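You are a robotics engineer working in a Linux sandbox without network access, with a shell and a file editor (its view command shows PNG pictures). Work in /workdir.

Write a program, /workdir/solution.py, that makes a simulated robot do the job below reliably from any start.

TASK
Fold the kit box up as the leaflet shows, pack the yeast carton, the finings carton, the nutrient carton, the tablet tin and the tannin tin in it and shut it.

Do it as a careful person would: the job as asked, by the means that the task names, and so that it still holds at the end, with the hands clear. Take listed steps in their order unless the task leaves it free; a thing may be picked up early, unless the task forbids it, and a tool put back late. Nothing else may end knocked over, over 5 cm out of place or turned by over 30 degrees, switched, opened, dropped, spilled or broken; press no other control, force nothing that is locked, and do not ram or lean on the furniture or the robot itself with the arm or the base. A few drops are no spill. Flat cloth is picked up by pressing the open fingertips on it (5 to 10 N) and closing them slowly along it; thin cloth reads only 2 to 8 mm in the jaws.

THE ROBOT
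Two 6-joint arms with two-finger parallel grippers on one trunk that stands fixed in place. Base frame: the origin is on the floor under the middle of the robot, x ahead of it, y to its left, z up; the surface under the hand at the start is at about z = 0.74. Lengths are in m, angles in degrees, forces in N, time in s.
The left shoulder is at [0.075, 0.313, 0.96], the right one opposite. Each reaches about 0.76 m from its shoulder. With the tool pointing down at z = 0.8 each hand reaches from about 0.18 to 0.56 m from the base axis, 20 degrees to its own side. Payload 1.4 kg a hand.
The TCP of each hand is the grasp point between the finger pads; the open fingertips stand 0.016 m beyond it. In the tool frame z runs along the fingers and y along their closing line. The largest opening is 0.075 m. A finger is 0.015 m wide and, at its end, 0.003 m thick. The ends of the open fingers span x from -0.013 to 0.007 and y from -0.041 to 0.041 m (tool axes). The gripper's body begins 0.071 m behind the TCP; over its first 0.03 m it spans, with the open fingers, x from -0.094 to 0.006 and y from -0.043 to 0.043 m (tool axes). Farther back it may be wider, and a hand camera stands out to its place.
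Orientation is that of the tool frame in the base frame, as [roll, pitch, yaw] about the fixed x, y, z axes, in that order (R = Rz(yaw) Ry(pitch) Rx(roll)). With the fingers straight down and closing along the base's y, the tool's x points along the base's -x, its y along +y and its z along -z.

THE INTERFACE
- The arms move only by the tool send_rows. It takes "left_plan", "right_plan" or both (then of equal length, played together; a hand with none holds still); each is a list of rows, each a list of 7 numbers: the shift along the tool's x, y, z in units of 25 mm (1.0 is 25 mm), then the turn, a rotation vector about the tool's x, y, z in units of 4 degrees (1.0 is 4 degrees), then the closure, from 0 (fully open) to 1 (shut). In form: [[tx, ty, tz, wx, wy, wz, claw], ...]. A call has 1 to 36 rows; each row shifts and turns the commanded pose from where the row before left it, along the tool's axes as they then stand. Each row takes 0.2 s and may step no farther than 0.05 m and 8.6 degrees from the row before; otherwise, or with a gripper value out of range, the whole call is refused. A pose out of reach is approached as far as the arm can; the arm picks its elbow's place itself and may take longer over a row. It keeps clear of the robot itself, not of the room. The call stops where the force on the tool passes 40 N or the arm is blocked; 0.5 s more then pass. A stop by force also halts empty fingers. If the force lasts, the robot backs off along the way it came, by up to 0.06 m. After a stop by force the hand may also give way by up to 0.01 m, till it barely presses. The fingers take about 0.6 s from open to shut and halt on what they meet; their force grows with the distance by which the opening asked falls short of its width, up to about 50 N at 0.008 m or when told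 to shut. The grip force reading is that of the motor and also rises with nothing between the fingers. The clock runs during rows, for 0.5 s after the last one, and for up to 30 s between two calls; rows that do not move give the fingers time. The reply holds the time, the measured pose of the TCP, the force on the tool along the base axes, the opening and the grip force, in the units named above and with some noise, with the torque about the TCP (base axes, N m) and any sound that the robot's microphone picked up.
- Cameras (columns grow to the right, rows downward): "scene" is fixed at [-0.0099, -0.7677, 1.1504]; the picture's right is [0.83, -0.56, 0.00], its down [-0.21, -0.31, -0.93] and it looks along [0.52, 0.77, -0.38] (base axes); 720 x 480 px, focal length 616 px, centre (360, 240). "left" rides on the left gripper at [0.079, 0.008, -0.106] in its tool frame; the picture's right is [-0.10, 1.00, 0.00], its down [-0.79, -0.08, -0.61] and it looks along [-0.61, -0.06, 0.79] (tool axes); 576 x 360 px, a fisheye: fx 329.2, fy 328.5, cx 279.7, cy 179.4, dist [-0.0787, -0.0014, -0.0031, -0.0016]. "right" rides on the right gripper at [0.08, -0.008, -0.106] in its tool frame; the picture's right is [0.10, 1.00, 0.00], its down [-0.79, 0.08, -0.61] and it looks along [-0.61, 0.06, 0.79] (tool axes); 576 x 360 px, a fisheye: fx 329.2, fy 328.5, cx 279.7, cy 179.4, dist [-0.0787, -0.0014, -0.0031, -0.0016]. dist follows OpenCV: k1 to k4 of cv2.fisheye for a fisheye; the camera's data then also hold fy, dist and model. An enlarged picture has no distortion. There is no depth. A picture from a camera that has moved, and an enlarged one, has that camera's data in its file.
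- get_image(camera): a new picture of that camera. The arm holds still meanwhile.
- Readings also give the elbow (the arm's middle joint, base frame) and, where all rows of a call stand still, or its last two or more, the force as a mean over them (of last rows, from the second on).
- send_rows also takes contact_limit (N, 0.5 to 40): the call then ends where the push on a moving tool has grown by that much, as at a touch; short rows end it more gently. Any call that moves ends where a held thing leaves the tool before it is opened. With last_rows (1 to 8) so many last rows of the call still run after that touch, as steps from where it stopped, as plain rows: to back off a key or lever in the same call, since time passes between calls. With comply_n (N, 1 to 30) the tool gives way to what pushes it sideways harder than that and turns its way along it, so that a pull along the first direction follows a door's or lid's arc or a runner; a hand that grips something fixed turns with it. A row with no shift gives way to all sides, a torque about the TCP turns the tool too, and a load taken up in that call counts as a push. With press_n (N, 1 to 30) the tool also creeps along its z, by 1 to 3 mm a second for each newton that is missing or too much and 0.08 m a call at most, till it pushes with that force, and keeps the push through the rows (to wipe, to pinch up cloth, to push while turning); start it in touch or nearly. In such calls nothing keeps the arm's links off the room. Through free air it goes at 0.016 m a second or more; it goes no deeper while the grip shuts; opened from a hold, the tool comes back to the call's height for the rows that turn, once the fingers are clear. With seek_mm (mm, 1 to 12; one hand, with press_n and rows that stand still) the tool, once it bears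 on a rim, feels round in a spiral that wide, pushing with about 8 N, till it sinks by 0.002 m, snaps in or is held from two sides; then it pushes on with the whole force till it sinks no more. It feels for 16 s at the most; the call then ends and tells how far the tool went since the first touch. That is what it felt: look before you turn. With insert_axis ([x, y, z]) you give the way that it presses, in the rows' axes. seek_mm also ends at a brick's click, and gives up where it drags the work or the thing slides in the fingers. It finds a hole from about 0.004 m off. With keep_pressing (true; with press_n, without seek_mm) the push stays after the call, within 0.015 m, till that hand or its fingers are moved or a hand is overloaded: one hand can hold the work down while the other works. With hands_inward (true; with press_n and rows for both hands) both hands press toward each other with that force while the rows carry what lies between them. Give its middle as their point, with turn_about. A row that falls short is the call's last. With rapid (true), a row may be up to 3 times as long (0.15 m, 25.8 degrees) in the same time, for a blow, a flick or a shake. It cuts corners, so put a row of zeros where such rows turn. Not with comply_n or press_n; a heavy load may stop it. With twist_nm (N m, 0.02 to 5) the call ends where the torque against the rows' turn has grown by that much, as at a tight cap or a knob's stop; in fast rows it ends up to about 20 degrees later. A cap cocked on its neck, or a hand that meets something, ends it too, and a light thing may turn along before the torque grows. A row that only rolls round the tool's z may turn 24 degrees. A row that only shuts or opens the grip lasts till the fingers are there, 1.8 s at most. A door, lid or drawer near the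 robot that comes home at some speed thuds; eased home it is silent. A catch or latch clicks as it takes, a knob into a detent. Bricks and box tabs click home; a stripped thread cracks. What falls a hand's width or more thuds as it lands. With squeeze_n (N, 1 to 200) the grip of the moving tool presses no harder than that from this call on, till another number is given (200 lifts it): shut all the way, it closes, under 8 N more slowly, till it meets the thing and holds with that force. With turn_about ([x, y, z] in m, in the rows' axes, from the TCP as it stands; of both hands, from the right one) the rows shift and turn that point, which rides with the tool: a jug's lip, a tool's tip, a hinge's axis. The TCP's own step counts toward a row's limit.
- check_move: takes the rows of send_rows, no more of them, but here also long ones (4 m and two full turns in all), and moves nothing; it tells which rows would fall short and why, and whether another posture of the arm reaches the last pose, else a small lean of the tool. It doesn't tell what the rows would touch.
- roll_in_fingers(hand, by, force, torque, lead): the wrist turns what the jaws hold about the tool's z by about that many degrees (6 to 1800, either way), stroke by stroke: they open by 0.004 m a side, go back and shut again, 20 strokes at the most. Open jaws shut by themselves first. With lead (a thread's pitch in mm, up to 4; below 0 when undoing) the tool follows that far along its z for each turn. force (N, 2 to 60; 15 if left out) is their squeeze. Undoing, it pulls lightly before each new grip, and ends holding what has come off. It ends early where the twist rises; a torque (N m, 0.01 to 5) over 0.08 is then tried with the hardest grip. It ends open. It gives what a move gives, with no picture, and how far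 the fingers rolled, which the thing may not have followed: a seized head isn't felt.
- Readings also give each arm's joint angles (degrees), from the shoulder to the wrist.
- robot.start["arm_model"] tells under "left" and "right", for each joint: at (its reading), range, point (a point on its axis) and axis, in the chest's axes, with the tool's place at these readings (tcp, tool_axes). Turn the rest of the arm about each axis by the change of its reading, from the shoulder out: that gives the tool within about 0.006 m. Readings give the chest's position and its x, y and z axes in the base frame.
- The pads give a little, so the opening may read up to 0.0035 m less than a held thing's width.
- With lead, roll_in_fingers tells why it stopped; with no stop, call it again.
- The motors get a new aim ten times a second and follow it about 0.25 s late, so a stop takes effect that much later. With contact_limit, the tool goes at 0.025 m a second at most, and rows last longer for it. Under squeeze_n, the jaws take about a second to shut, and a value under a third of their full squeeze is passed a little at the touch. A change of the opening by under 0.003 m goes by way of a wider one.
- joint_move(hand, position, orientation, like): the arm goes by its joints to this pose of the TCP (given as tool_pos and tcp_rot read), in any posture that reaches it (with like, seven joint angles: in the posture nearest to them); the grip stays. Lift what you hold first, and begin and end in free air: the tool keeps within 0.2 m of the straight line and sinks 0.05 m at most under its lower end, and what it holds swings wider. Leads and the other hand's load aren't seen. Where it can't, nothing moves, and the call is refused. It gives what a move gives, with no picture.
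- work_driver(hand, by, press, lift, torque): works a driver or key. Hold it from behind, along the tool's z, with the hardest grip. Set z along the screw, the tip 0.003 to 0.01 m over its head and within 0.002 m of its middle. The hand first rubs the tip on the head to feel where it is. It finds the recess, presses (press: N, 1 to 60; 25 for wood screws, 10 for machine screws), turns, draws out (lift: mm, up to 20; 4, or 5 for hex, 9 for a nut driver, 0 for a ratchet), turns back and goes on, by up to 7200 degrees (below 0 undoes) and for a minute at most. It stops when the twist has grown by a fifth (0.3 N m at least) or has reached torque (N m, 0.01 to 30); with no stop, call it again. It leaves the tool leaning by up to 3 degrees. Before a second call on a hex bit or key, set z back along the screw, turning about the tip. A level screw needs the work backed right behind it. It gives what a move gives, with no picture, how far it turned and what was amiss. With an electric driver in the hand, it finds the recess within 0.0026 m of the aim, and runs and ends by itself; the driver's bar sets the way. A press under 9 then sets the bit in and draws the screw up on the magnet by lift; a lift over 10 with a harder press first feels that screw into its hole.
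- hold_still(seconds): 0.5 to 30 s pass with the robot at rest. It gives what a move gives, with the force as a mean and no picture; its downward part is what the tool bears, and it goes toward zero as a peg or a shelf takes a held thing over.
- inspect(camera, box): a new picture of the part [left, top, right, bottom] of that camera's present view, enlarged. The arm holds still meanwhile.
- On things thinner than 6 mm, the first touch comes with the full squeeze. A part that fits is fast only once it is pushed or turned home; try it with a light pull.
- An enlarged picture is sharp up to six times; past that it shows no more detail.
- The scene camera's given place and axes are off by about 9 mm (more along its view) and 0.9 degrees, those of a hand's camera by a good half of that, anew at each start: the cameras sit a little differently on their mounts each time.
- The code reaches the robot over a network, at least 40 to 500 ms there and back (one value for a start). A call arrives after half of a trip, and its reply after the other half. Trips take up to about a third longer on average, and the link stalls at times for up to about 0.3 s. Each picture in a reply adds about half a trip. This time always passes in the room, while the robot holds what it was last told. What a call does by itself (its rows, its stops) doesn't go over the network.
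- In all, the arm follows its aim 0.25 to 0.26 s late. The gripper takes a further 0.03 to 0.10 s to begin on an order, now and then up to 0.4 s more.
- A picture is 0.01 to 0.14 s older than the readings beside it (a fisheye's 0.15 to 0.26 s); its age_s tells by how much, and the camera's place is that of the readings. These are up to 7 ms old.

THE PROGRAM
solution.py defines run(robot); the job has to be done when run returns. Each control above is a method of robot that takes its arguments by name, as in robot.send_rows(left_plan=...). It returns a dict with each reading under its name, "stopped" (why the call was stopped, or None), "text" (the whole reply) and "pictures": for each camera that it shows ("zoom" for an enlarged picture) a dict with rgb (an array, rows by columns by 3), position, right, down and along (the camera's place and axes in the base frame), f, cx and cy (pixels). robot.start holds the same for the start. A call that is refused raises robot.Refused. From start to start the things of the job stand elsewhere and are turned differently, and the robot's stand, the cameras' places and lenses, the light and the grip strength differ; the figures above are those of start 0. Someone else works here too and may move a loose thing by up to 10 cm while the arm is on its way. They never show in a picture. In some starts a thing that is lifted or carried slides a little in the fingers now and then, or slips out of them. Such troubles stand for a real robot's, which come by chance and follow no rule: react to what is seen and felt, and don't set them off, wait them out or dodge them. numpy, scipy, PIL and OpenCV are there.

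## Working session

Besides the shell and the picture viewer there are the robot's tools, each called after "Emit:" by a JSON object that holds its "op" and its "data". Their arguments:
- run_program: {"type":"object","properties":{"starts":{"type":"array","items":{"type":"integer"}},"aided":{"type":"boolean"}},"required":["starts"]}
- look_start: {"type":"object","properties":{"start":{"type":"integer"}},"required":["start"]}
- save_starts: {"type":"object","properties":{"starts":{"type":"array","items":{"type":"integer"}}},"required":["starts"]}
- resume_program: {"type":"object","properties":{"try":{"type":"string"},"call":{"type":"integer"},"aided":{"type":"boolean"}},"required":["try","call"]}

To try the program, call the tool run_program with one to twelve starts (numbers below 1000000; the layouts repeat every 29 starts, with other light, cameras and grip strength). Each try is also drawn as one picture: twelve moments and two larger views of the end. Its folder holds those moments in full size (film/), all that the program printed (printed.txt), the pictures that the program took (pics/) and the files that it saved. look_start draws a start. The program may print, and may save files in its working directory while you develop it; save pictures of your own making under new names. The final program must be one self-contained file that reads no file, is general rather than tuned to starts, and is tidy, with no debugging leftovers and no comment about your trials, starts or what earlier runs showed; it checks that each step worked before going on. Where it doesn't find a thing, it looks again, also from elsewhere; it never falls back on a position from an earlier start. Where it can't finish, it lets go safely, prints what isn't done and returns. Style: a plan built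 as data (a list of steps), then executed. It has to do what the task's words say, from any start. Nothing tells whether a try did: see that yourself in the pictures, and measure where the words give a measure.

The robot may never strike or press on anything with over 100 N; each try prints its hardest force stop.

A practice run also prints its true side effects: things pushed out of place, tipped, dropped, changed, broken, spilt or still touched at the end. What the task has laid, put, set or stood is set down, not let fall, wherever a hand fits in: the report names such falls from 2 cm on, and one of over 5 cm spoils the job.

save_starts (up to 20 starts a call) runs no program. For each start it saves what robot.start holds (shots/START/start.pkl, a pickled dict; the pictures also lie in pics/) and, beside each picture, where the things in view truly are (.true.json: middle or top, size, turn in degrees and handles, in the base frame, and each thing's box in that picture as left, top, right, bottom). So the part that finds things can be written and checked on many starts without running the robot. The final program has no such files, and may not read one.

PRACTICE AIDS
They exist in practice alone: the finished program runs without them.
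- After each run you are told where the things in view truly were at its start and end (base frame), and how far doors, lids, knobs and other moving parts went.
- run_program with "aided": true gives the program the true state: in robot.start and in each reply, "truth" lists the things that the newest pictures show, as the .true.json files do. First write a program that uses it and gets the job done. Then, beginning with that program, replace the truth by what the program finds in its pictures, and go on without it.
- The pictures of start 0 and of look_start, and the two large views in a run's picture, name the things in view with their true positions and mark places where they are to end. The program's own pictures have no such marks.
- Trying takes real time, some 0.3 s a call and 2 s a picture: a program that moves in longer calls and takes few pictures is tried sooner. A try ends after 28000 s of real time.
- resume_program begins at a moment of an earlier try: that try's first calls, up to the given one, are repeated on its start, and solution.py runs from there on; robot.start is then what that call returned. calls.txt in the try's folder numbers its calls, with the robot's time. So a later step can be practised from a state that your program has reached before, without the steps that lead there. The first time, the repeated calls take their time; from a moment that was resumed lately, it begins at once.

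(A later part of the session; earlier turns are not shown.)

```bash
cd /workdir/dev; cat steps.py
```

```text
# ---------------------------------------------------------------- ways of the hands at the box
def lifted(way, height):
    return Way(pose(position=height * UP) @ way.tool, way.opening)


class Crease:
    """A crease in cross-section: the inner fingertip pins the parent panel, the outer one works the flap.

    pin is that fingertip's distance from the crease, tilt the hand's lean toward the parent.
    """

    def __init__(self, box, name, along, camera_side):
        self.frame, self.pin, self.level = box.frame(), 0.01, 0.0
        self.out = np.array([*PANELS[name][2], 0.0])
        across = np.abs(self.out[[1, 0, 2]])
        self.point = np.array([*PANELS[name][1], 0.0]) * np.abs(self.out) + along * across
        self.camera_side = camera_side * across

    def way(self, tilt, span, press=0.0, share=1.0, lift=0.0, pull=0.0, ask=None):
        """The hand with its jaws span apart; share of the press lies on the inner fingertip."""
        t = np.radians(tilt)
        closing, pointing = np.cos(t) * self.out + np.sin(t) * UP, np.sin(t) * self.out - np.cos(t) * UP
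        tool = hand(self.point - self.pin * self.out + (CARD + self.level + lift) * UP + (span / 2 + 0.003) * closing,
                    pointing, self.camera_side)
        bearing = -np.sign(tool[:3, 1] @ closing) * (span / 2 + 0.002) * (2 * share - 1)
        return Way(self.frame @ tool, span if ask is None else ask,
                   self.frame[:3, :3] @ (-press * UP - pull * self.out), [0, bearing, TIP])

    def sweeping(self, length, fold, lean):
        """Tilt and span at which the outer finger holds a raised flap at this angle."""
        angle = np.radians(fold)
        tilts = np.radians(np.linspace(0, lean, 50))
        t = tilts[max(0, np.sum(length * np.sin(angle - tilts) - self.pin * np.sin(tilts) > 0.011) - 1)]
        radius = min(length, self.pin * np.sin(t) / np.sin(angle - t)) if angle - t > np.pi / 2 else length
        return np.degrees(t), self.pin * np.cos(t) + radius * np.cos(angle - t) - 0.0015

    def measure(self, arm):
        """Pin, height and tilt that the hand has now."""
        tool = inv(self.frame) @ arm.tool()
        closing = tool[:3, 1] * np.sign(tool[:3, 1] @ self.out)
        corner = apply(tool, [0, 0, TIP]) - (arm.opening / 2 + 0.003) * closing
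        return (self.point - corner) @ self.out, corner[2] - CARD, np.degrees(np.arcsin(closing[2]))


def hold_ways(box, point, away, lean, camera_side):
    """Shut fingertips on a point of the flat card, the hand leaning the way given (box frame)."""
    pointing = -np.sin(np.radians(lean)) * away - np.cos(np.radians(lean)) * UP
    way = Way(box.frame() @ hand([*point, CARD + 0.002], pointing, camera_side * np.cross(away, UP)), 0.0)
    return [lifted(way, 0.05), way]


def ear_ways(box, name, camera_side, turns, lean, brief=False):
    """An open hand comes down over a standing ear and its outer finger sweeps the ear in.

    The hand turns with the ear between the two angles in turns, and leans along the box's y by lean.
    """
    side, opening = PANELS[name][0], 0.034
    outward, onward = np.array([*PANELS[side][2], 0.0]), np.array([*PANELS[name][2], 0.0])
    wall = about(*crease(side), min(box.angles[side] + 2, 87))
    slant = turn([-1, 0, 0], lean) @ turn(np.cross(UP, outward), 3)

    def way(fold, off=0.0, push=0.0, lift=0.0):
        yaw = slant @ turn(np.cross(outward, onward), np.clip(fold, *turns))
        tool = hand(np.zeros(3), yaw @ -UP, camera_side * yaw @ onward)
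        finger = hand_points(tool, opening)
        radius, height = np.interp(fold, [0, 50, 125], [0.043, 0.038, 0.05]), np.interp(fold, [0, 50, 125], [0.016, 0.021, 0.015])
        finger = finger[(finger @ yaw @ UP < 0.033) & (finger @ yaw @ outward > 0)]
        frame = wall @ about(*crease(name), fold)
        normal, radial = frame[:3, 2], frame[:3, :3] @ onward
        ahead = finger @ normal
        weight = np.exp((ahead - ahead.max()) / 0.004)
        aim = apply(frame, outward * 0.126 + onward * (EAR_Y + radius))
        tip = np.linalg.solve([normal, radial, UP], [aim @ normal - ahead.max() - off,
                                                     (aim - weight @ finger / weight.sum()) @ radial, height + lift])
        return Way(box.frame() @ pose(position=tip) @ tool, opening, box.frame()[:3, :3] @ normal * push)
    start = box.angles[name]
    if brief:
        return [way(start, 0.015, lift=0.05), way(start, 0.015), way(45), way(90), way(128), way(54, lift=0.05)]
    return ([way(start, 0.015, lift=0.05), way(start, 0.015), way(start, 0.005)]
            + [way(fold, 0.0, np.interp(fold - start, [0, 50], [0.5, 1.5])) for fold in np.linspace(start + 3, 127, 16)]
            + [way(127, 0.0, 1.5)] * 2
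            + [way(fold, lift=lift) for fold, lift in ((110, 0.0), (92, 0.0), (74, 0.0), (58, 0.0), (54, 0.025), (54, 0.055))])


def wall_grip(box, name, along, camera_side, lean):
    """The way to hold a standing side wall from above."""
    outward = np.array([*PANELS[name][2], 0.0])
    tool = hand(outward * 0.124 + [0, along, CARD / 2], turn(UP, lean) @ -outward, [0, camera_side, 0])
    return Way(box.panel(name) @ tool, 0.03)


class Front:
    """The front wall in cross-section: u runs outward from its crease, z up from it.

    The outer fingertip bears on the wall at radius; push is a learnt outward force on top of the expected one.
    """
    LEAN, STEEP, OPEN, STRADDLE = 45, 58, 0.066, 0.031

    def __init__(self, box, along, camera_side):
        self.frame, self.along, self.camera_side = box.frame(), along, camera_side
        self.radius, self.push = 0.037, 0.0

    def way(self, tip, lean, opening, force=(0, 0), ask=None):
        """The hand, leaning outward, with the end of its outer finger's pad at tip (u, z)."""
        t = np.radians(lean)
        u, z = np.array(tip) - opening / 2 * np.array([np.cos(t), -np.sin(t)])
        tool = hand([self.along, -END_Y - u, z + CARD / 2], [0, np.sin(t), -np.cos(t)], [self.camera_side, 0, 0])
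        return Way(self.frame @ tool, opening if ask is None else ask, self.frame[:3, :3] @ [0, -force[0], force[1]])

    def pad(self, arm):
        """Points (u, z) along the outer finger's pad, from its end."""
        tool = inv(self.frame) @ arm.tool()
        pad = apply(tool, [[0, -np.sign(tool[1, 1]) * arm.opening / 2, TIP - s] for s in np.arange(0, 0.04, 0.001)])
        return -END_Y - pad[:, 1], pad[:, 2] - CARD / 2

    def measure(self, arm):
        """The angle at which the outer finger holds the wall, and its tip's radius."""
        u, z = self.pad(arm)
        radius = np.hypot(u, z)
        return np.degrees(np.arctan2(z, u) + CARD / 2 / radius)[radius < max(0.056, radius[0] + 1e-6)].max(), radius[0]

    def raising(self, angle, rest, lean=LEAN):
        """The outer finger, under the wall's far edge, holds it at this angle."""
        tip = self.radius * heading(angle) if angle + lean > 90 else 0.056 * heading(angle) - (0.056 - self.radius) * heading(90 - lean)
        tip -= CARD / 2 * heading(angle + 90)
        force = 0.19 * np.clip((angle - rest) / 30, 0, 1) / np.interp(angle, [42, 50], [0.056, self.radius])
        force = (force - self.push) * heading(angle + 90)
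        return self.way((tip.real, max(tip.imag, 0.0065)), lean, self.OPEN, (force.real, force.imag))

    def nearing(self, rest):
        way = self.raising(rest, rest)
        return [Way(pose(position=self.frame[:3, :3] @ [0, -back, rise]) @ way.tool, way.opening)
                for back, rise in ((0.04, 0.075), (0.028, 0.02), (0.014, 0.0))]

    def rolling(self, lean, depth=0.0, press=0.0):
        """The hand straightens about its outer fingertip, so that the inner one rolls the inner wall in."""
        height = self.radius - depth
        force = np.interp(lean, [6, 20, 45], [0, -1, -4]) + self.push, np.interp(lean, [6, 20, 50], [-10, -7, 0]) - press
        return self.way((CARD / 2 + height * np.sin(np.radians(90 - UPRIGHT)), height), lean,
                        np.interp(lean, [12, 30, self.STEEP], [self.STRADDLE, 0.035, 0.043]), force)


def heading(degrees):
    return np.exp(1j * np.radians(degrees))


UPRIGHT = 85     # the front wall is kept short of upright, or it would wedge the ears and the side walls
# name: its width, the places along its crease to work at, the farthest that it is bent
FLAPS = {'side+': (0.0485, (0.0, -0.025, 0.025), 140), 'side-': (0.0485, (0.0, -0.025, 0.025), 140),
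         'wing+': (0.04, (0.222, 0.205), 140), 'wing-': (0.04, (0.222, 0.205), 140),
         'flap': (0.04, (0.0, -0.03, 0.03), 140), 'top': (0.0543, (0.018, -0.018), 140), 'front': (0.0525, (0.018, -0.018), 60)}


# ---------------------------------------------------------------- the work
GOOD = 0.15      # ease beyond this is of no use


class Option:
    """One way for an arm to do a piece of work, as a few of its poses."""

    def __init__(self, arm, ways, box, touch=(), cost=0.0, **how):
        self.arm, self.ways, self.cost, self.how = arm, ways, cost, how
        self.cap = GOOD
        self.keep_off(panel_slabs(box, touch))

    def keep_off(self, slabs):
        points = Room.postures(self.arm, self.ways)[1]
        self.cap = min([self.cap] + [10 * (slab.distance(points) - GIRTH).min() + 0.02 for slab in slabs])

    def rate(self, room, motions=np.eye(4)[None]):
        return np.minimum(room.ease(self.arm, self.ways, motions), self.cap) - self.cost


class Job:
    def __init__(self, robot, mover, box):
        self.robot, self.mover, self.box, self.room = robot, mover, box, Room()
        self.left, self.right = mover.arms['left'], mover.arms['right']
        self.arms = (self.right, self.left)

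    # ---- getting about
    def other(self, arm):
        return self.right if arm is self.left else self.left

    def cloud(self, arm):
        return self.room.postures(arm, [Way(arm.tool(), arm.opening)])[1]

    def travel(self, arm, way):
        """Up, over and down to a way in free air, by the lowest route that is clear."""
        mover, here, other = self.mover, self.mover.here(arm), self.cloud(self.other(arm))
        slabs, routes = panel_slabs(self.box), []
        for clear in (0.05, 0.085, 0.12, 0.16, 0.2, 0.24):
            ends = [lifted(w, max(0.0, self.box.table + clear - hand_points(w.tool, w.opening)[:, 2].min())) for w in (here, way)]
            first, last = (arm.solve(w.tool, seed_for(arm, w.tool))[0] for w in ends)
            route = [Way(arm.chain.forward(first + (last - first) * s), way.opening) for s in np.linspace(0.04, 0.96, 16)]
            points = self.room.postures(arm, route)[1]
            ease = min([0.1, self.room.ease(arm, route)[0] + 0.03, self.room.apart(points, other),
                        10 * (points[..., 2].min() - self.box.table - 0.02)]
                       + [10 * (slab.distance(points) - GIRTH).min() - 0.08 for slab in slabs])
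            routes.append((ease - 0.3 * clear, first, last))
            if ease > 0.06:
                break
        _, first, last = max(routes, key=lambda route: route[0])
        if gap(here.tool, arm.chain.forward(first))[0] > 0.003:
            mover.line(arm, Way(arm.chain.forward(first), here.opening), free=True)
        mover.swing(arm, last, way.opening)
        if gap(way.tool, arm.chain.forward(last))[0] > 0.002:
            mover.line(arm, way, 0.012, free=True)

    def park(self, arm):
        """Draw the arm up and aside."""
        way = Way(hand([0.29, 0.5 if arm is self.left else -0.52, self.box.table + 0.18], -UP, [-1, 0, 0]), arm.asked)
        if gap(way.tool, arm.tool())[0] > 0.03:
            self.travel(arm, way)

    def make_way(self, option):
        """Park the other arm if it is in this option's way."""
        other = self.other(option.arm)
        if self.room.apart(self.room.postures(option.arm, option.ways)[1], self.cloud(other)) < 0.7:
            self.park(other)

    def best(self, options):
        return max(options, key=lambda option: option.rate(self.room)[0])

    def best_pair(self, holds, works):
        """The hold and the work, for one arm each, that go best together."""
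        rates = {option: option.rate(self.room)[0] for option in holds + works}
        clouds = {option: self.room.postures(option.arm, option.ways[-1:] if option in holds else option.ways)[1] for option in rates}
        best = (-np.inf, None, None)
        for hold, work in sorted(((h, w) for h in holds for w in works if h.arm is not w.arm), key=lambda p: -min(rates[p[0]], rates[p[1]])):
            least, both = min(rates[hold], rates[work]), 0.05 * (rates[hold] + rates[work])
            if least + both > best[0]:
                score = min(least, self.room.apart(clouds[hold], clouds[work]) - hold.cost - work.cost) + both
                best = max(best, (score, hold, work), key=lambda pair: pair[0])
        return best

    # ---- moving the box to where the arms work well
    def motions(self):
        """Shifts and turns of the box that keep it on the free table, and what each costs."""
        centre, points = self.box.frame()[:3, 3], footprint(self.box)
        steps = np.array(list(itertools.product(np.arange(-0.14, 0.15, 0.02), np.arange(-0.12, 0.25, 0.03), range(-40, 41, 10))))
        turns = Rotation.from_euler('z', steps[:, 2:], degrees=True).as_matrix()
        motions = np.tile(np.eye(4), (len(steps), 1, 1))
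        motions[:, :3, :3], motions[:, :3, 3] = turns, centre + steps * [1, 1, 0] - turns @ centre
        moved = points @ turns.transpose(0, 2, 1) + motions[:, None, :3, 3]
        now, end = self.room.margin(points).min(), self.room.margin(moved).min(1)
        fits = (end >= min(now, 0.015)) & (self.room.margin((moved + points) / 2).min(1) >= min(now, 0.01) - 0.005)
        length = np.linalg.norm(steps * [1, 1, 0.002], axis=1)
        cost = np.where(length > 1e-6, 0.03 + 0.2 * length, 0.0) + 2 * np.maximum(0, 0.035 - end)
        return motions[fits], cost[fits]

    def arrange(self, *choices):
        """Slide the box to where one of the choices goes best; each is a list of needs, each need a list of options."""
        def rate(motions):
            return np.max([np.min([np.max([option.rate(self.room, motions) for option in need], 0) for need in needs], 0)
                           for needs in choices], 0)
        grips = [Option(arm, [lifted(way, 0.04), way], self.box, (name,), abs(lean) / 1000)
                 for name in ('side+', 'side-') if self.box.angles[name] > 50 for arm in self.arms
                 for way, lean in [(wall_grip(self.box, name, 0.0, side, lean), lean) for side in (1, -1) for lean in (0, -30, 30)]]
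        if not grips or rate(np.eye(4)[None])[0] > 0.09 and self.room.margin(footprint(self.box)).min() > 0.015:
            return False
        motions, cost = self.motions()
        grips = [grip for grip in grips if grip.rate(self.room)[0] > -0.05]
        if not grips:
            return False
        holds = np.array([np.minimum(grip.rate(self.room, motions), grip.rate(self.room)) for grip in grips])
< truncated lines 268-321 >
        crease.frame, crease.level, crease.pin = self.box.frame(), 0.0, 0.009
        wide = reach + crease.pin + 0.008 + min(rest, 30) / 10000
        if name == 'front':
            crease.pin, wide = -0.002, FULL_OPENING
            mover.line(arm, crease.way(-2.8, wide, lift=0.03), free=True)
            crease.pin, wide = 0.008, 0.07
        mover.line(arm, crease.way(-2.8, wide, lift=0.007), 0.006, free=True)
        mover.trim(arm)
        mover.follow(arm, [crease.way(-2.8, wide, lift=0.003), crease.way(-2.8, wide, lift=0.001)]
                     + [crease.way(-2.8, wide, force, 0.4) for force in (3, 3, 6, 12)])
        press, share = (21, 0.45) if flat else (14, 0.7)
        crease.pin, crease.level, tilt = crease.measure(arm)
        arm.rebase(crease.way(tilt, wide))
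        mover.follow(arm, [crease.way(tilt, wide, press, share)])
        crease.pin, ask = 0.003, reach - (0.005 if name == 'top' and flat else 0.007 if rest < 25 else 0.01)
        self.squeeze(arm, crease.way(tilt, reach - 0.002, press, share, pull=2 * flat, ask=ask), 20)
        while flat and arm.opening > reach + 0.001 and share > 0.2:
            share -= 0.16
            mover.follow(arm, [crease.way(tilt, reach - 0.002, press, share, ask=ask)], rest=3)
        leaned = 0
        if name == 'top' and rest > 27:
            leaned, ask = self.close_on(arm, name, crease, 0, 0, ask)
        crease.pin, span = crease.measure(arm)[0], arm.opening
        if not flat or span > reach - 0.0055:
            leaned = min(lean, FLAPS[name][2] - np.degrees(np.arccos(min(1, span / length))))
            mover.follow(arm, [crease.way(tilt, span, press, 0.8, pull=2 * flat, ask=ask)]
                         + [crease.way(tilt + t, span, press - t * (press - 10) / 50, 1, pull=2 * flat, ask=ask)
                            for t in np.linspace(2, leaned + 3, 10)])
        if name not in ('top', 'front') and rest > 16:
            leaned, ask = self.close_on(arm, name, crease, leaned, lean, ask)
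        shut = arm.opening < 0.006
        crease.pin, span = crease.measure(arm)[0], arm.opening
        back = -6 if shut else max(0.0, leaned - 22 - rest / 3)
        mover.follow(arm, [crease.way(t, span, 6, ask=ask) for t in np.linspace(leaned, back, 7)])
        crease.pin, wide = crease.measure(arm)[0], span + 0.024
        crease.pin += 0.008
        mover.follow(arm, [crease.way(back, span + (wide - span) * s, lift=lift, ask=min(wide, FULL_OPENING))
                           for s, lift in ((0.4, 0.002), (1, 0.006), (1, 0.012))]
                     + [crease.way(back * (1 - s), wide, lift=0.012 + 0.036 * s, ask=min(wide, FULL_OPENING)) for s in (0.25, 0.5, 0.75, 1)])

    def close_on(self, arm, name, crease, leaned, lean, ask):
        """Close the jaws step by step, so that the outer one sweeps the flap up; returns the hand's lean and the opening asked."""
        length, _, farthest = FLAPS[name]
        crease.pin = crease.measure(arm)[0]
        while arm.opening > 0.005:
            span, held, ask = arm.opening, ask, max(0.0, min(ask - 0.004, arm.opening - 0.012))
            crease.pin += 0.001
            tilts = np.linspace(leaned, min(lean, farthest - np.degrees(np.arccos(ask / length))), 4)[1:]
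            if tilts[-1] < leaned:
                self.mover.follow(arm, [crease.way(t, span, 9, ask=held) for t in tilts])
            leaned = tilts[-1]
            self.squeeze(arm, crease.way(leaned + 1, max(0.003, ask + 0.003), 9, ask=ask), 30)
            if arm.opening > span - 0.004:
                break
        return leaned, ask

    def overfold(self, arm, name, crease, lean):
        """Pin the parent panel well inside the crease and close the jaws, so that the flap goes far past upright."""
        mover, length, rest = self.mover, FLAPS[name][0], self.folded(name)
        crease.frame, crease.level, crease.pin = self.box.frame(), 0.0, 0.85 * length
        tilt = crease.sweeping(length, rest, lean)[0] - 8
        crease.pin = min(crease.pin, (0.072 - length * np.cos(np.radians(rest - tilt))) / np.cos(np.radians(tilt)))
        mover.line(arm, crease.way(0, FULL_OPENING, lift=0.06), free=True)
        mover.follow(arm, [crease.way(tilt * s, FULL_OPENING, lift=0.006 + 0.054 * (1 - s)) for s in np.linspace(0.15, 1, 7)], free=True)
        mover.follow(arm, [crease.way(tilt, FULL_OPENING, lift=0.002)] + [crease.way(tilt, FULL_OPENING, force) for force in (3, 8, 14)])
        crease.pin = crease.measure(arm)[0]
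        folds = np.linspace(rest + 5, 165, 9)
        ways = [crease.way(*crease.sweeping(length, fold, lean), np.interp(fold, [110, 150], [14, 24])) for fold in folds]
        mover.follow(arm, ways[:5], squeeze_n=25)
        self.squeeze(arm, ways[6], 25)
        self.squeeze(arm, ways[8], 25)
        crease.pin = crease.measure(arm)[0]
        mover.follow(arm, [crease.way(t, span, 5) for t, span in
                           [crease.sweeping(length, fold, lean) for fold in (135, 115, 95)] + [(25, FULL_OPENING), (15, FULL_OPENING)]]
                     + [crease.way(15 * (1 - s), FULL_OPENING, lift=0.06 * s) for s in (0.1, 0.25, 0.5, 0.75, 1)])

    def folded(self, name):
        return self.box.angles[name] + (self.box.angles['inner'] if name == 'top' else 0)

    def fold_flap(self, name, least=78):
        crease = None
        for attempt in range(14):
            if self.folded(name) > least:
                return True
            if self.arrange([self.flap_options(name)]) or crease is None or attempt % 3 == 0:
                option = self.best(self.flap_options(name))
                arm, crease = option.arm, option.how['crease']
                self.robot.say(name, arm.side, option.how['lean'], option.rate(self.room), crease.point * 1000, crease.camera_side)
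                self.make_way(option)
                self.travel(arm, option.ways[0])
                self.locate(arm)
            if self.folded(name) > 66 and name != 'top':
                self.overfold(arm, name, crease, option.how['lean'])
                least -= 4
            else:
                self.stroke(arm, name, crease, option.how['lean'], attempt)
            self.locate(arm)
        return False

    # ---- work for two hands
    def own_side(self, arm):
        """The way along the box's y toward this arm's side."""
        return (1 if arm is self.left else -1) * np.sign(np.cos(self.box.place[2]))

    def hold_options(self, points, leans=(30, 45)):
        options = []
        for arm, point, lean, swing, side in itertools.product(self.arms, points, leans, (0, 35, -20), (1, -1)):
            away = turn(UP, swing if arm is self.left else -swing) @ [0, self.own_side(arm), 0]
            cost = lean / 5000 + 0.15 * (abs(point[1]) > END_Y)
            options.append(Option(arm, hold_ways(self.box, point, away, lean, side), self.box, cost=cost))
        return options

    def hold_down(self, hold, force, above=0.012):
        """Press the shut fingertips on the flat card."""
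        def at(lift, press=0.0):
            return Way(lifted(hold.ways[-1], lift).tool, 0.0, [0, 0, -press])
        arm = hold.arm
        self.make_way(hold)
        self.travel(arm, at(above))
        self.mover.follow(arm, [at(lift) for lift in np.arange(above - 0.006, 0.004, -0.006)] + [at(0.002), at(0, 3), at(0, 3), at(0, force / 2), at(0, force)], rest=2)
        if abs(arm.force[2] - force) > 3:
            self.mover.follow(arm, [at(0, 2 * force - arm.force[2])], rest=2)

    def let_up(self, arm):
        here = arm.tool()
        away = unit(UP - here[:3, 2])
        self.mover.follow(arm, [Way(pose(position=away * lift) @ here, arm.asked) for lift in (0.004, 0.012, 0.03, 0.05, 0.07)])

    def tipping_options(self, name):
        """Hold a flat side wall down, and lift the blank by the other one."""
        near = 'side+' if name == 'side-' else 'side-'
        point, axis = crease(name)
        motions = [self.box.frame() @ about(point, axis, -angle) @ inv(self.box.frame()) for angle in (0, 22, 43)]
        tipped = [Slab(motions[-1] @ slab.frame, slab.low, slab.high) for slab in panel_slabs(self.box, (name,), low=True)
                  if abs(slab.low[0] + slab.high[0]) < 0.1 or slab.low[0] * point[0] < 0]
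        holds = self.hold_options([(point[0] * 1.33, y) for y in (0, -0.03, 0.03)], (5, 25, 40))
        for hold in holds:
            hold.keep_off(tipped)
        lifts = []
        for arm, along, side, lean in itertools.product(self.arms, (0, -0.035, 0.035), (1, -1), (0, -30, 30)):
            way = wall_grip(self.box, near, along, side, lean)
            lifts.append(Option(arm, [lifted(way, 0.04)] + [Way(motion @ way.tool, 0.03) for motion in motions], self.box,
                                (near,), abs(lean) / 1000, motion=lambda angle: self.box.frame() @ about(point, axis, -angle) @ inv(self.box.frame())))
        return holds, lifts

    def tip_blank(self, name):
        mover = self.mover
        for _ in range(3):
            if self.box.angles[name] > 8:
                return True
            self.arrange(*[[[o for o in part if o.arm is owner] for part, owner in zip(self.tipping_options(name), pair)]
                           for pair in (self.arms, self.arms[::-1])])
            score, hold, lift = self.best_pair(*self.tipping_options(name))
            arm, way = lift.arm, lift.ways[1]
            self.robot.say('tip', arm.side, score, hold.rate(self.room), lift.rate(self.room))
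            self.hold_down(hold, 18)
            self.take_wall(lift)
            ways = [Way(lift.how['motion'](angle) @ way.tool, 0.0) for angle in np.linspace(0, 45, 16)]
            mover.follow(arm, ways[1:], rest=2)
            mover.follow(arm, ways[:6:-1])
            self.let_up(hold.arm)
            mover.follow(arm, ways[6::-1], rest=2)
            self.leave_wall(arm, way)
            self.locate(arm)
        return False

    def ear_options(self, name):
        options = []
        for arm, side, turns, lean in itertools.product(self.arms, (1, -1), ((0, 90), (25, 90), (0, 55), (25, 55)), (0, 20)):
            how = (side, turns, lean * self.own_side(arm))
            options.append(Option(arm, ear_ways(self.box, name, *how, True), self.box, (name, PANELS[name][0]),
                                  turns[0] / 1200 + (90 - turns[1]) / 2000 + lean / 1500, how=how))
        return options

    def turn_ear(self, name):
        """One hand holds the blank down, the other sweeps the ear in."""
        points = [(0, y) for y in (-0.165, -0.11, -0.055, -0.025, 0.0, 0.025, 0.055, 0.11, 0.17)]
        for _ in range(3):
            if self.box.angles[name] > 62:
                return True
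            self.arrange([self.ear_options(name)])
            score, hold, work = self.best_pair(self.hold_options(points), self.ear_options(name))
            arm = work.arm
            self.robot.say(name, arm.side, score, work.how['how'], apply(inv(self.box.frame()) @ hold.ways[-1].tool, [0, 0, TIP]) * 1000)
            self.hold_down(hold, 18)
            self.travel(arm, work.ways[0])
            self.locate(arm)
            ways = ear_ways(self.box, name, *work.how['how'])
            self.mover.line(arm, ways[1], 0.012, free=True)
            self.mover.follow(arm, ways[2:8])
            self.mover.follow(arm, ways[8:-6])
            self.mover.follow(arm, ways[-6:])
            self.let_up(hold.arm)
            self.locate(arm)
        return self.box.angles[name] > 58

    def front_holds(self):
        return [hold for hold in self.hold_options([(0, y) for y in (-0.015, 0.005, 0.025)])
                if self.own_side(hold.arm) > 0]

    def roll_options(self):
        options, rest = [], self.box.angles['front']
        for arm, side, along in itertools.product(self.arms, (1, -1), (0.0, -0.025, 0.025)):
            if self.own_side(arm) < 0:
                front = Front(self.box, along, side)
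                ways = front.nearing(rest)[::2] + [front.rolling(front.STEEP), front.rolling(30), front.rolling(2, 0.015)]
                options.append(Option(arm, ways, self.box, ('inner', 'top', 'front', 'front ear+', 'front ear-'), abs(along), front=front))
        return options

    def roll_front(self):
        mover = self.mover
        self.arrange([self.front_holds(), self.roll_options()])
        score, hold, work = self.best_pair(self.front_holds(), self.roll_options())
        worker, front = work.arm, work.how['front']
        self.robot.say('front', score, front.along, front.camera_side)
        self.hold_down(hold, 20)
        self.travel(worker, work.ways[0])
        self.locate(worker)
        front.frame, rest = self.box.frame(), self.box.angles['front']

        def steer(goal):
            angle, radius = front.measure(worker)
            front.push = np.clip(front.push + (angle - goal) * 0.1, -5, 5)
            self.robot.say('   goal', goal, 'est', angle, 'r', radius * 1000, 'push', front.push)
            return angle, radius

        def move(way):
            steps = between(mover.here(worker), way, 0.005, 4)
            mover.follow(worker, [Way(step.tool, opening, way.force) for step, opening in
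                                  zip(steps + steps[-1:], [worker.asked] + [step.opening for step in steps])], squeeze_n=45)
        for way in front.nearing(rest)[1:]:
            mover.line(worker, way, 0.01, free=True)
        angle = rest
        for goal in [a for a in (48, 62, 74, UPRIGHT) if a > rest + 5]:
            mover.follow(worker, [front.raising(a, rest, np.interp(a, [50, 80], [front.LEAN, front.STEEP]))
                                  for a in np.linspace(angle, goal, int((goal - angle) / 4) + 2)[1:]])
            angle = goal
            steer(goal)
        for lean in (front.STEEP, 48, 38, 28, 17, 6):
            for _ in range(2):
                move(front.rolling(lean))
                if steer(UPRIGHT)[0] < UPRIGHT + 4:
                    break
        for press in (0, 4, 8, 12):
            move(front.rolling(5, front.radius - 0.02, press))
            if steer(UPRIGHT)[1] < 0.026:
                break
        self.robot.get_image(camera=hold.arm.side)
        height = front.measure(worker)[1]
        for opening in (0.022, 0.014):
            self.squeeze(worker, front.way((0.002, height), 2, opening, (front.push / 3, -10)), 45)
        self.squeeze(worker, front.way((0.0015, height), 0, 0.009, (0, -10), ask=0.0), 45)
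        self.robot.get_image(camera=hold.arm.side)
        if not mover.heard:
            self.squeeze(worker, front.way((0.0015, height), 0, 0.009, (0, -28), ask=0.0), 22)
        height = front.measure(worker)[1]
        mover.follow(worker, [front.way((0.0015, height), 0, 0.009, ask=0.0)], rest=2)
        mover.follow(worker, [front.way((0.010, height), 0, 0.026)], rest=4)
        self.robot.get_image(camera=hold.arm.side)
        mover.line(worker, front.way((0.010, 0.09), 0, 0.026), free=True)
        self.let_up(hold.arm)
        self.locate(worker)
```

```bash
cd /workdir/dev; sed -n 265,325p steps.py; cat arms.py
```

```text
        if not grips:
            return False
        holds = np.array([np.minimum(grip.rate(self.room, motions), grip.rate(self.room)) for grip in grips])
        chosen = np.argmax(np.minimum(rate(motions), holds.max(0) + 0.12) - cost)
        self.robot.say('arrange', rate(np.eye(4)[None]), rate(motions[[chosen]]), (apply(motions[chosen], self.box.frame()[:3, 3]) - self.box.frame()[:3, 3]) * 1000, np.degrees(rotvec(motions[chosen][:3, :3])[2]))
        if np.allclose(motions[chosen], np.eye(4)):
            return False
        self.slide(grips[np.argmax(holds[:, chosen])], motions[chosen])
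        return True

    def take_wall(self, grip):
        arm, (above, way) = grip.arm, grip.ways[:2]
        self.travel(arm, above)
        self.mover.line(arm, way, 0.012, free=True)
        self.mover.trim(arm, 0.002)
        self.squeeze(arm, Way(way.tool, 0.0), 20)

    def leave_wall(self, arm, way):
        self.mover.follow(arm, [way], rest=4)
        self.mover.line(arm, Way(way.tool @ pose(position=(0, 0, -0.05)), way.opening), free=True)

    def slide(self, grip, motion):
        arm, mover, way = grip.arm, self.mover, grip.ways[1]
        self.make_way(Option(arm, [way, Way(motion @ way.tool, 0.03)], self.box))
        self.take_wall(grip)
        start, end = Way(lifted(way, 0.003).tool, 0.0), Way(motion @ lifted(way, 0.003).tool, 0.0)
        mover.follow(arm, [start] + between(start, end, 0.01, 3), rest=2)
        mover.trim(arm, 0.003, 1)
        self.leave_wall(arm, Way(motion @ way.tool, 0.03))
        self.box.set_frame(motion @ self.box.frame())
        self.locate(arm)

    # ---- folding a flap with one hand
    def flap_options(self, name):
        options = []
        for arm, along, side, lean in itertools.product(self.arms, FLAPS[name][1], (1, -1), (49, 42, 35)):
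            if name in ('top', 'front') and along * side < 0:
                continue
            c = Crease(self.box, name, along, side)
            ways = [c.way(0, 0.06, lift=0.045), c.way(-6, 0.06), c.way(lean + 2, 0.045), c.way(lean, 0.003)]
            if name == 'front':
                c.pin = -0.002
                ways = [c.way(0, FULL_OPENING, lift=0.06), c.way(-6, 0.06), c.way(lean + 2, 0.053)]
            elif self.folded(name) > 66 and name != 'top':
                c.pin = 0.04
                ways[2:] = [c.way(lean + 2, 0.045), c.way(lean, 0.015)]
            touch = (name, 'top', 'inner', 'front ear+', 'front ear-') if name in ('top', 'front') else (name,)
            options.append(Option(arm, ways, self.box, touch, (49 - lean) / 140 + (abs(along - np.mean(FLAPS[name][1]))) / 3, crease=c, lean=lean))
        return options

    def squeeze(self, arm, way, force):
        self.mover.follow(arm, [way], rest=6, squeeze_n=force)

    def stroke(self, arm, name, crease, lean, attempt):
        """Grip a flap between its edge and its crease, and lean the hand toward the parent panel."""
        mover, length, rest = self.mover, FLAPS[name][0], self.folded(name)
        flat, reach = rest < 20, length * np.cos(np.radians(rest))
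        crease.frame, crease.level, crease.pin = self.box.frame(), 0.0, 0.009
        wide = reach + crease.pin + 0.008 + min(rest, 30) / 10000
        if name == 'front':
            crease.pin, wide = -0.002, FULL_OPENING


# ---------------------------------------------------------------- arms
TIP = 0.016            # the fingertips' ends lie this far beyond the TCP
FULL_OPENING = 0.075
MOST_LEAD = 0.115      # an aim farther than this from the hand counts as a blocked arm
FLEX = np.radians([0.02, 0.055, 0.03, 0.25, 0.2, 0.0])      # what the joints give, unseen by the motors, for each N m
LINK_MASS = (0.0, 1.2, 0.9, 0.45, 0.4, 0.8)


def read_pose(reply, side):
    rotation = Rotation.from_euler('xyz', reply[side + '_tcp_rot'], degrees=True).as_matrix()
    return pose(rotation, reply[side + '_tool_pos'])


def read_camera(picture):
    axes = np.array([picture['right'], picture['down'], picture['along']], float).T
    return pose(Rotation.from_matrix(axes).as_matrix(), picture['position'])


def hand(tip, along, camera_side):
    """Tool pose with the fingertips' middle at tip, fingers pointing along, camera toward camera_side."""
    z = unit(along)
    x = unit(np.asarray(camera_side, float) - z * np.dot(camera_side, z))
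    return pose(np.array([x, np.cross(z, x), z]).T, np.asarray(tip, float) - TIP * z)


class Way:
    """One row's goal: true tool pose, opening, and the force (base axes) to bear with at a point of the tool."""

    def __init__(self, tool, opening, force=(0, 0, 0), at=(0, 0, TIP)):
        self.tool, self.opening, self.force, self.at = tool, opening, np.array(force, float), np.array(at, float)


class Arm:
    """One arm with its errors: motor readings, joint friction and the camera's seat."""

    def __init__(self, side, start):
        self.side = side
        self.chain = Chain(start['arm_model'][side], pose(np.array(start['chest axes']).T, start['chest position']))
        self.read = self.chain.zero.copy()
        self.aim = self.read.copy()
        self.lean = np.zeros(6)          # the way each joint last moved
        self.friction = np.radians([[0.4, 1.25, 0.75, 1.1, 1.0, 0.75], [0.45, 1.3, 1.4, 1.0, 0.85, 0.85]])
        self.softness = 1 / np.array([80.0, 80.0, 80.0, 10.0, 10.0, 10.0])
        self.bearing = np.zeros(6)       # how far the aim lies beyond the goal, to bear on something
        self.errors = np.zeros(24)       # joint offsets, sag, play, camera shift, camera turn
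        self.seat = inv(read_pose(start, side)) @ read_camera(start['pictures'][side])
        self.mask = None
        self.take(start)
        self.goal = self.read.copy()
        self.asked = self.opening

    def take(self, reply):
        if self.side + '_tool_pos' not in reply:
            return
        seed = np.radians(reply[self.side + '_joint angles'])[self.chain.used]
        self.read = self.chain.solve(read_pose(reply, self.side), seed, -0.1)[0]
        self.opening = reply[self.side + '_opening']
        self.force = np.array(reply.get(self.side + '_mean force', reply[self.side + '_ft_force']))

    def gravity(self, q):
        tool, points, axes = self.chain.frames(q)
        centres = [points[1], (points[1] + points[2]) / 2, (points[2] + points[3]) / 2, points[4], points[5],
                   apply(tool, [-0.04, 0, -0.09])]
        levers = np.array(centres)[None] - points[:, None]
        moments = np.cross(levers, [0, 0, -9.81]) * (np.triu(np.ones((6, 6))) * LINK_MASS)[..., None]
        return np.einsum('jk,jk->j', axes, moments.sum(1))

    def state(self):
        return self.read.copy(), self.gravity(self.read) - (0, 6.5, 4.8, 0, 0, 0), self.lean.copy()

    @staticmethod
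    def correction(state, errors):
        _, load, lean = state
        return errors[:6] + errors[6:12] * load + errors[12:18] * lean

    def mount(self, errors=None):
        errors = self.errors if errors is None else errors
        return pose(self.seat[:3, :3] @ rot(errors[21:24]), self.seat[:3, 3] + errors[18:21])

    def joints(self, state=None, errors=None):
        if state is None:
            return self.joints(self.state()) - self.flex()
        return state[0] + self.correction(state, self.errors if errors is None else errors)

    def flex(self):
        return FLEX * (self.aim - self.read - self.drag()) / self.softness

    def tool(self, state=None, errors=None):
        return self.chain.forward(self.joints(state, errors))

    def camera(self, state=None, errors=None):
        return self.tool(state, errors) @ self.mount(errors)

    def goal_joints(self):
        return self.joints((self.goal, *self.state()[1:]))

    def solve(self, tool, seed=None, margin=0.03):
        """True joint angles for a true tool pose, and how far they miss it."""
        offset = self.errors[:6]
        chain = self.chain
        low, high = chain.low, chain.high
        chain.low, chain.high = low + offset, high + offset
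        out = chain.solve(tool, self.joints() if seed is None else seed, margin)
        chain.low, chain.high = low, high
        return out

    def drag(self):
        return np.where(self.lean > 0, self.friction[0], self.friction[1]) * self.lean

    def aims(self, ways):
        """Motor aims that take the true tool along the ways, friction and contact force allowed for."""
        q, out = self.goal_joints(), []
        for way in ways:
            q, _ = self.solve(way.tool, q)
            load = self.gravity(q) - (0, 6.5, 4.8, 0, 0, 0)
            step = q - self.correction((q, load, self.lean), self.errors) - self.goal
            self.lean = np.clip(self.lean + step / np.radians(0.12), -1, 1)
            self.goal = q - self.correction((q, load, self.lean), self.errors)
            tool, jac = self.chain.jacobian(q)
            torque = jac.T @ np.r_[way.force, np.cross(tool[:3, :3] @ way.at, way.force)]
            self.bearing = (self.softness + FLEX) * torque
            self.bearing *= min(1.0, MOST_LEAD / (np.linalg.norm(jac[:3] @ (self.bearing + self.drag())) + 1e-9))
            out.append((self.goal + self.drag() + self.bearing, way.opening))
        return out

    def rebase(self, way):
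        """Take this way as the present goal; the joints rest, so their friction is as it was."""
        lean = self.lean
        self.aims([way])
        self.lean = lean

    def row(self, aim, opening):
        step = inv(self.chain.forward(self.aim)) @ self.chain.forward(aim)
        self.aim, self.asked = aim, opening
        closure = float(np.clip(1 - opening / FULL_OPENING, 0, 1))
        return [*map(float, step[:3, 3] / 0.025), *map(float, np.degrees(rotvec(step[:3, :3])) / 4), closure]

    def learn_friction(self, moved):
        """After a move in free air: how far each joint that moved stayed behind its aim."""
        for j in np.flatnonzero((np.abs(moved) > np.radians(0.3)) & (moved * self.lean > 0) & (np.abs(self.lean) > 0.99)):
            lag = np.clip((self.aim[j] - self.read[j]) * self.lean[j], 0, np.radians(2.6))
            self.friction[int(self.lean[j] < 0), j] += 0.7 * (lag - self.friction[int(self.lean[j] < 0), j])


def between(a, b, step=0.02, angle=5.0):
    """Ways from a (left out) to b."""
    distance, turned = gap(a.tool, b.tool)
    count = max(1, int(np.ceil(max(distance / step, turned / angle, abs(a.opening - b.opening) / 0.02))))
    shift = pose(position=(0, 0, TIP))
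    return [Way(blend(a.tool @ shift, b.tool @ shift, s) @ inv(shift), a.opening + (b.opening - a.opening) * s,
                a.force + (b.force - a.force) * s, a.at + (b.at - a.at) * s)
            for s in np.arange(1, count + 1) / count]


class Mover:
    """Sends rows to the robot and keeps the arms' state."""

    def __init__(self, robot):
        self.robot = robot
        self.arms = {side: Arm(side, robot.start) for side in ('left', 'right')}
        self.heard = ''

    @staticmethod
    def short_steps(steps):
        """Split steps, each {arm: (motor aim, opening)}, so that no row is too long."""
        out, last = [], {arm: arm.aim for arm in steps[0]}
        for step in steps:
            gaps = [gap(arm.chain.forward(last[arm]), arm.chain.forward(aim)) for arm, (aim, _) in step.items()]
            parts = max(1, int(np.ceil(np.max(np.array(gaps) / (0.044, 7.8)))))
            out += [{arm: (last[arm] + (aim - last[arm]) * share, opening) for arm, (aim, opening) in step.items()}
                    for share in np.arange(1, parts + 1) / parts]
            last = {arm: aim for arm, (aim, _) in step.items()}
        return out

    def send(self, aims, carrying=False, **options):
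        """aims: {arm: [(motor aim, opening)]}.  Returns why the robot stopped, or None.

        Card that yields to the jaws is reported as a lost hold; unless something is carried, the rows then go on.
        """
        count = max(len(v) for v in aims.values())
        steps = self.short_steps([{arm: v[min(k, len(v) - 1)] for arm, v in aims.items()} for k in range(count)])
        idle = {arm: (arm.aim, arm.asked) for arm in self.arms.values() if arm not in aims}
        self.heard, lapses = '', 0
        while steps:
            reply = self.robot.send_rows(**{arm.side + '_plan': [arm.row(*step[arm]) for step in steps[:36]] for arm in steps[0]}, **options)
            self.heard += ' '.join(line for line in reply['text'].split('\n') if 'click' in line)
            for arm in self.arms.values():
                arm.take(reply)
            trouble = reply['stopped'] or ('out of reach' if 'out of reach' in reply['text'] else None)
            if not trouble:
                steps = steps[36:]
            elif 'left the tool' in trouble and not carrying and lapses < 4:
                row, lapses = int(re.search(r'row (\d+)', trouble + ' row 1').group(1)), lapses + 1
                for arm in self.arms.values():
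                    arm.aim = arm.read.copy()
                steps = self.short_steps([{**idle, **step} for step in steps[row - 1:] + steps[-1:]])
            else:
                for arm in self.arms.values() if 'now the measured one' in trouble else aims:
                    self.reseat(arm, reply)
                return trouble
        return None

    def reseat(self, arm, reply):
        """After a move was cut short, make the arm's present pose its aim again."""
        side = arm.side
        arm.aim, arm.goal = arm.read.copy(), arm.read.copy()
        arm.lean, arm.bearing = np.zeros((2, 6))
        if 'commanded pose is now the measured one' in (reply['stopped'] or ''):
            return
        try:
            arm.take(self.robot.joint_move(hand=side, position=reply[side + '_tool_pos'],
                                           orientation=reply[side + '_tcp_rot'], like=reply[side + '_joint angles']))
        except self.robot.Refused as refusal:
            print('refused', refusal)

    def follow(self, arm, ways, rest=1, free=False, **options):
        before, aims = arm.read.copy(), arm.aims(ways)
        stopped = self.send({arm: aims + aims[-1:] * rest}, **options)
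        if free and not stopped:
            arm.learn_friction(arm.read - before)
        return stopped

    def here(self, arm):
        return Way(arm.chain.forward(arm.goal_joints()), arm.asked)

    def line(self, arm, way, step=0.02, angle=5.0, **options):
        return self.follow(arm, between(self.here(arm), way, step, angle), **options)

    def swing(self, arm, q, opening):
        """Free move by the joints to true joint angles q."""
        start = arm.goal_joints()
        distance, turned = gap(arm.chain.forward(start), arm.chain.forward(q))
        count = int(max(np.abs(q - start).max() / np.radians(6), distance / 0.03, turned / 7)) + 1
        shares = np.r_[np.arange(1, count) / count, 1 - 0.35 / count, 1.0]
        return self.follow(arm, [Way(arm.chain.forward(start + (q - start) * s), opening) for s in shares], free=True)

    def trim(self, arm, within=0.001, rounds=2):
        """Nudge the joints that rest off their goal, till the fingertips are where they were sent."""
        for _ in range(rounds):
            miss, before = arm.goal - arm.read, arm.read.copy()
            _, jac = arm.chain.jacobian(arm.read)
            if np.linalg.norm(jac[:3] @ miss) < within and np.abs(miss).max() < np.radians(0.7):
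                return
            off = np.abs(miss) * np.maximum(np.linalg.norm(jac[:3], axis=0), 0.08) > within / 2
            onward = off & (miss * arm.lean > 0) & (np.abs(arm.lean) > 0.99)
            arm.lean = np.where(off, np.sign(miss), arm.lean)
            aim = np.where(onward, arm.aim + miss, np.where(off, arm.goal + 0.9 * arm.drag(), arm.aim))
            self.send({arm: [(aim, arm.asked)] * 2})
            arm.learn_friction((arm.read - before) * off * 3)
```

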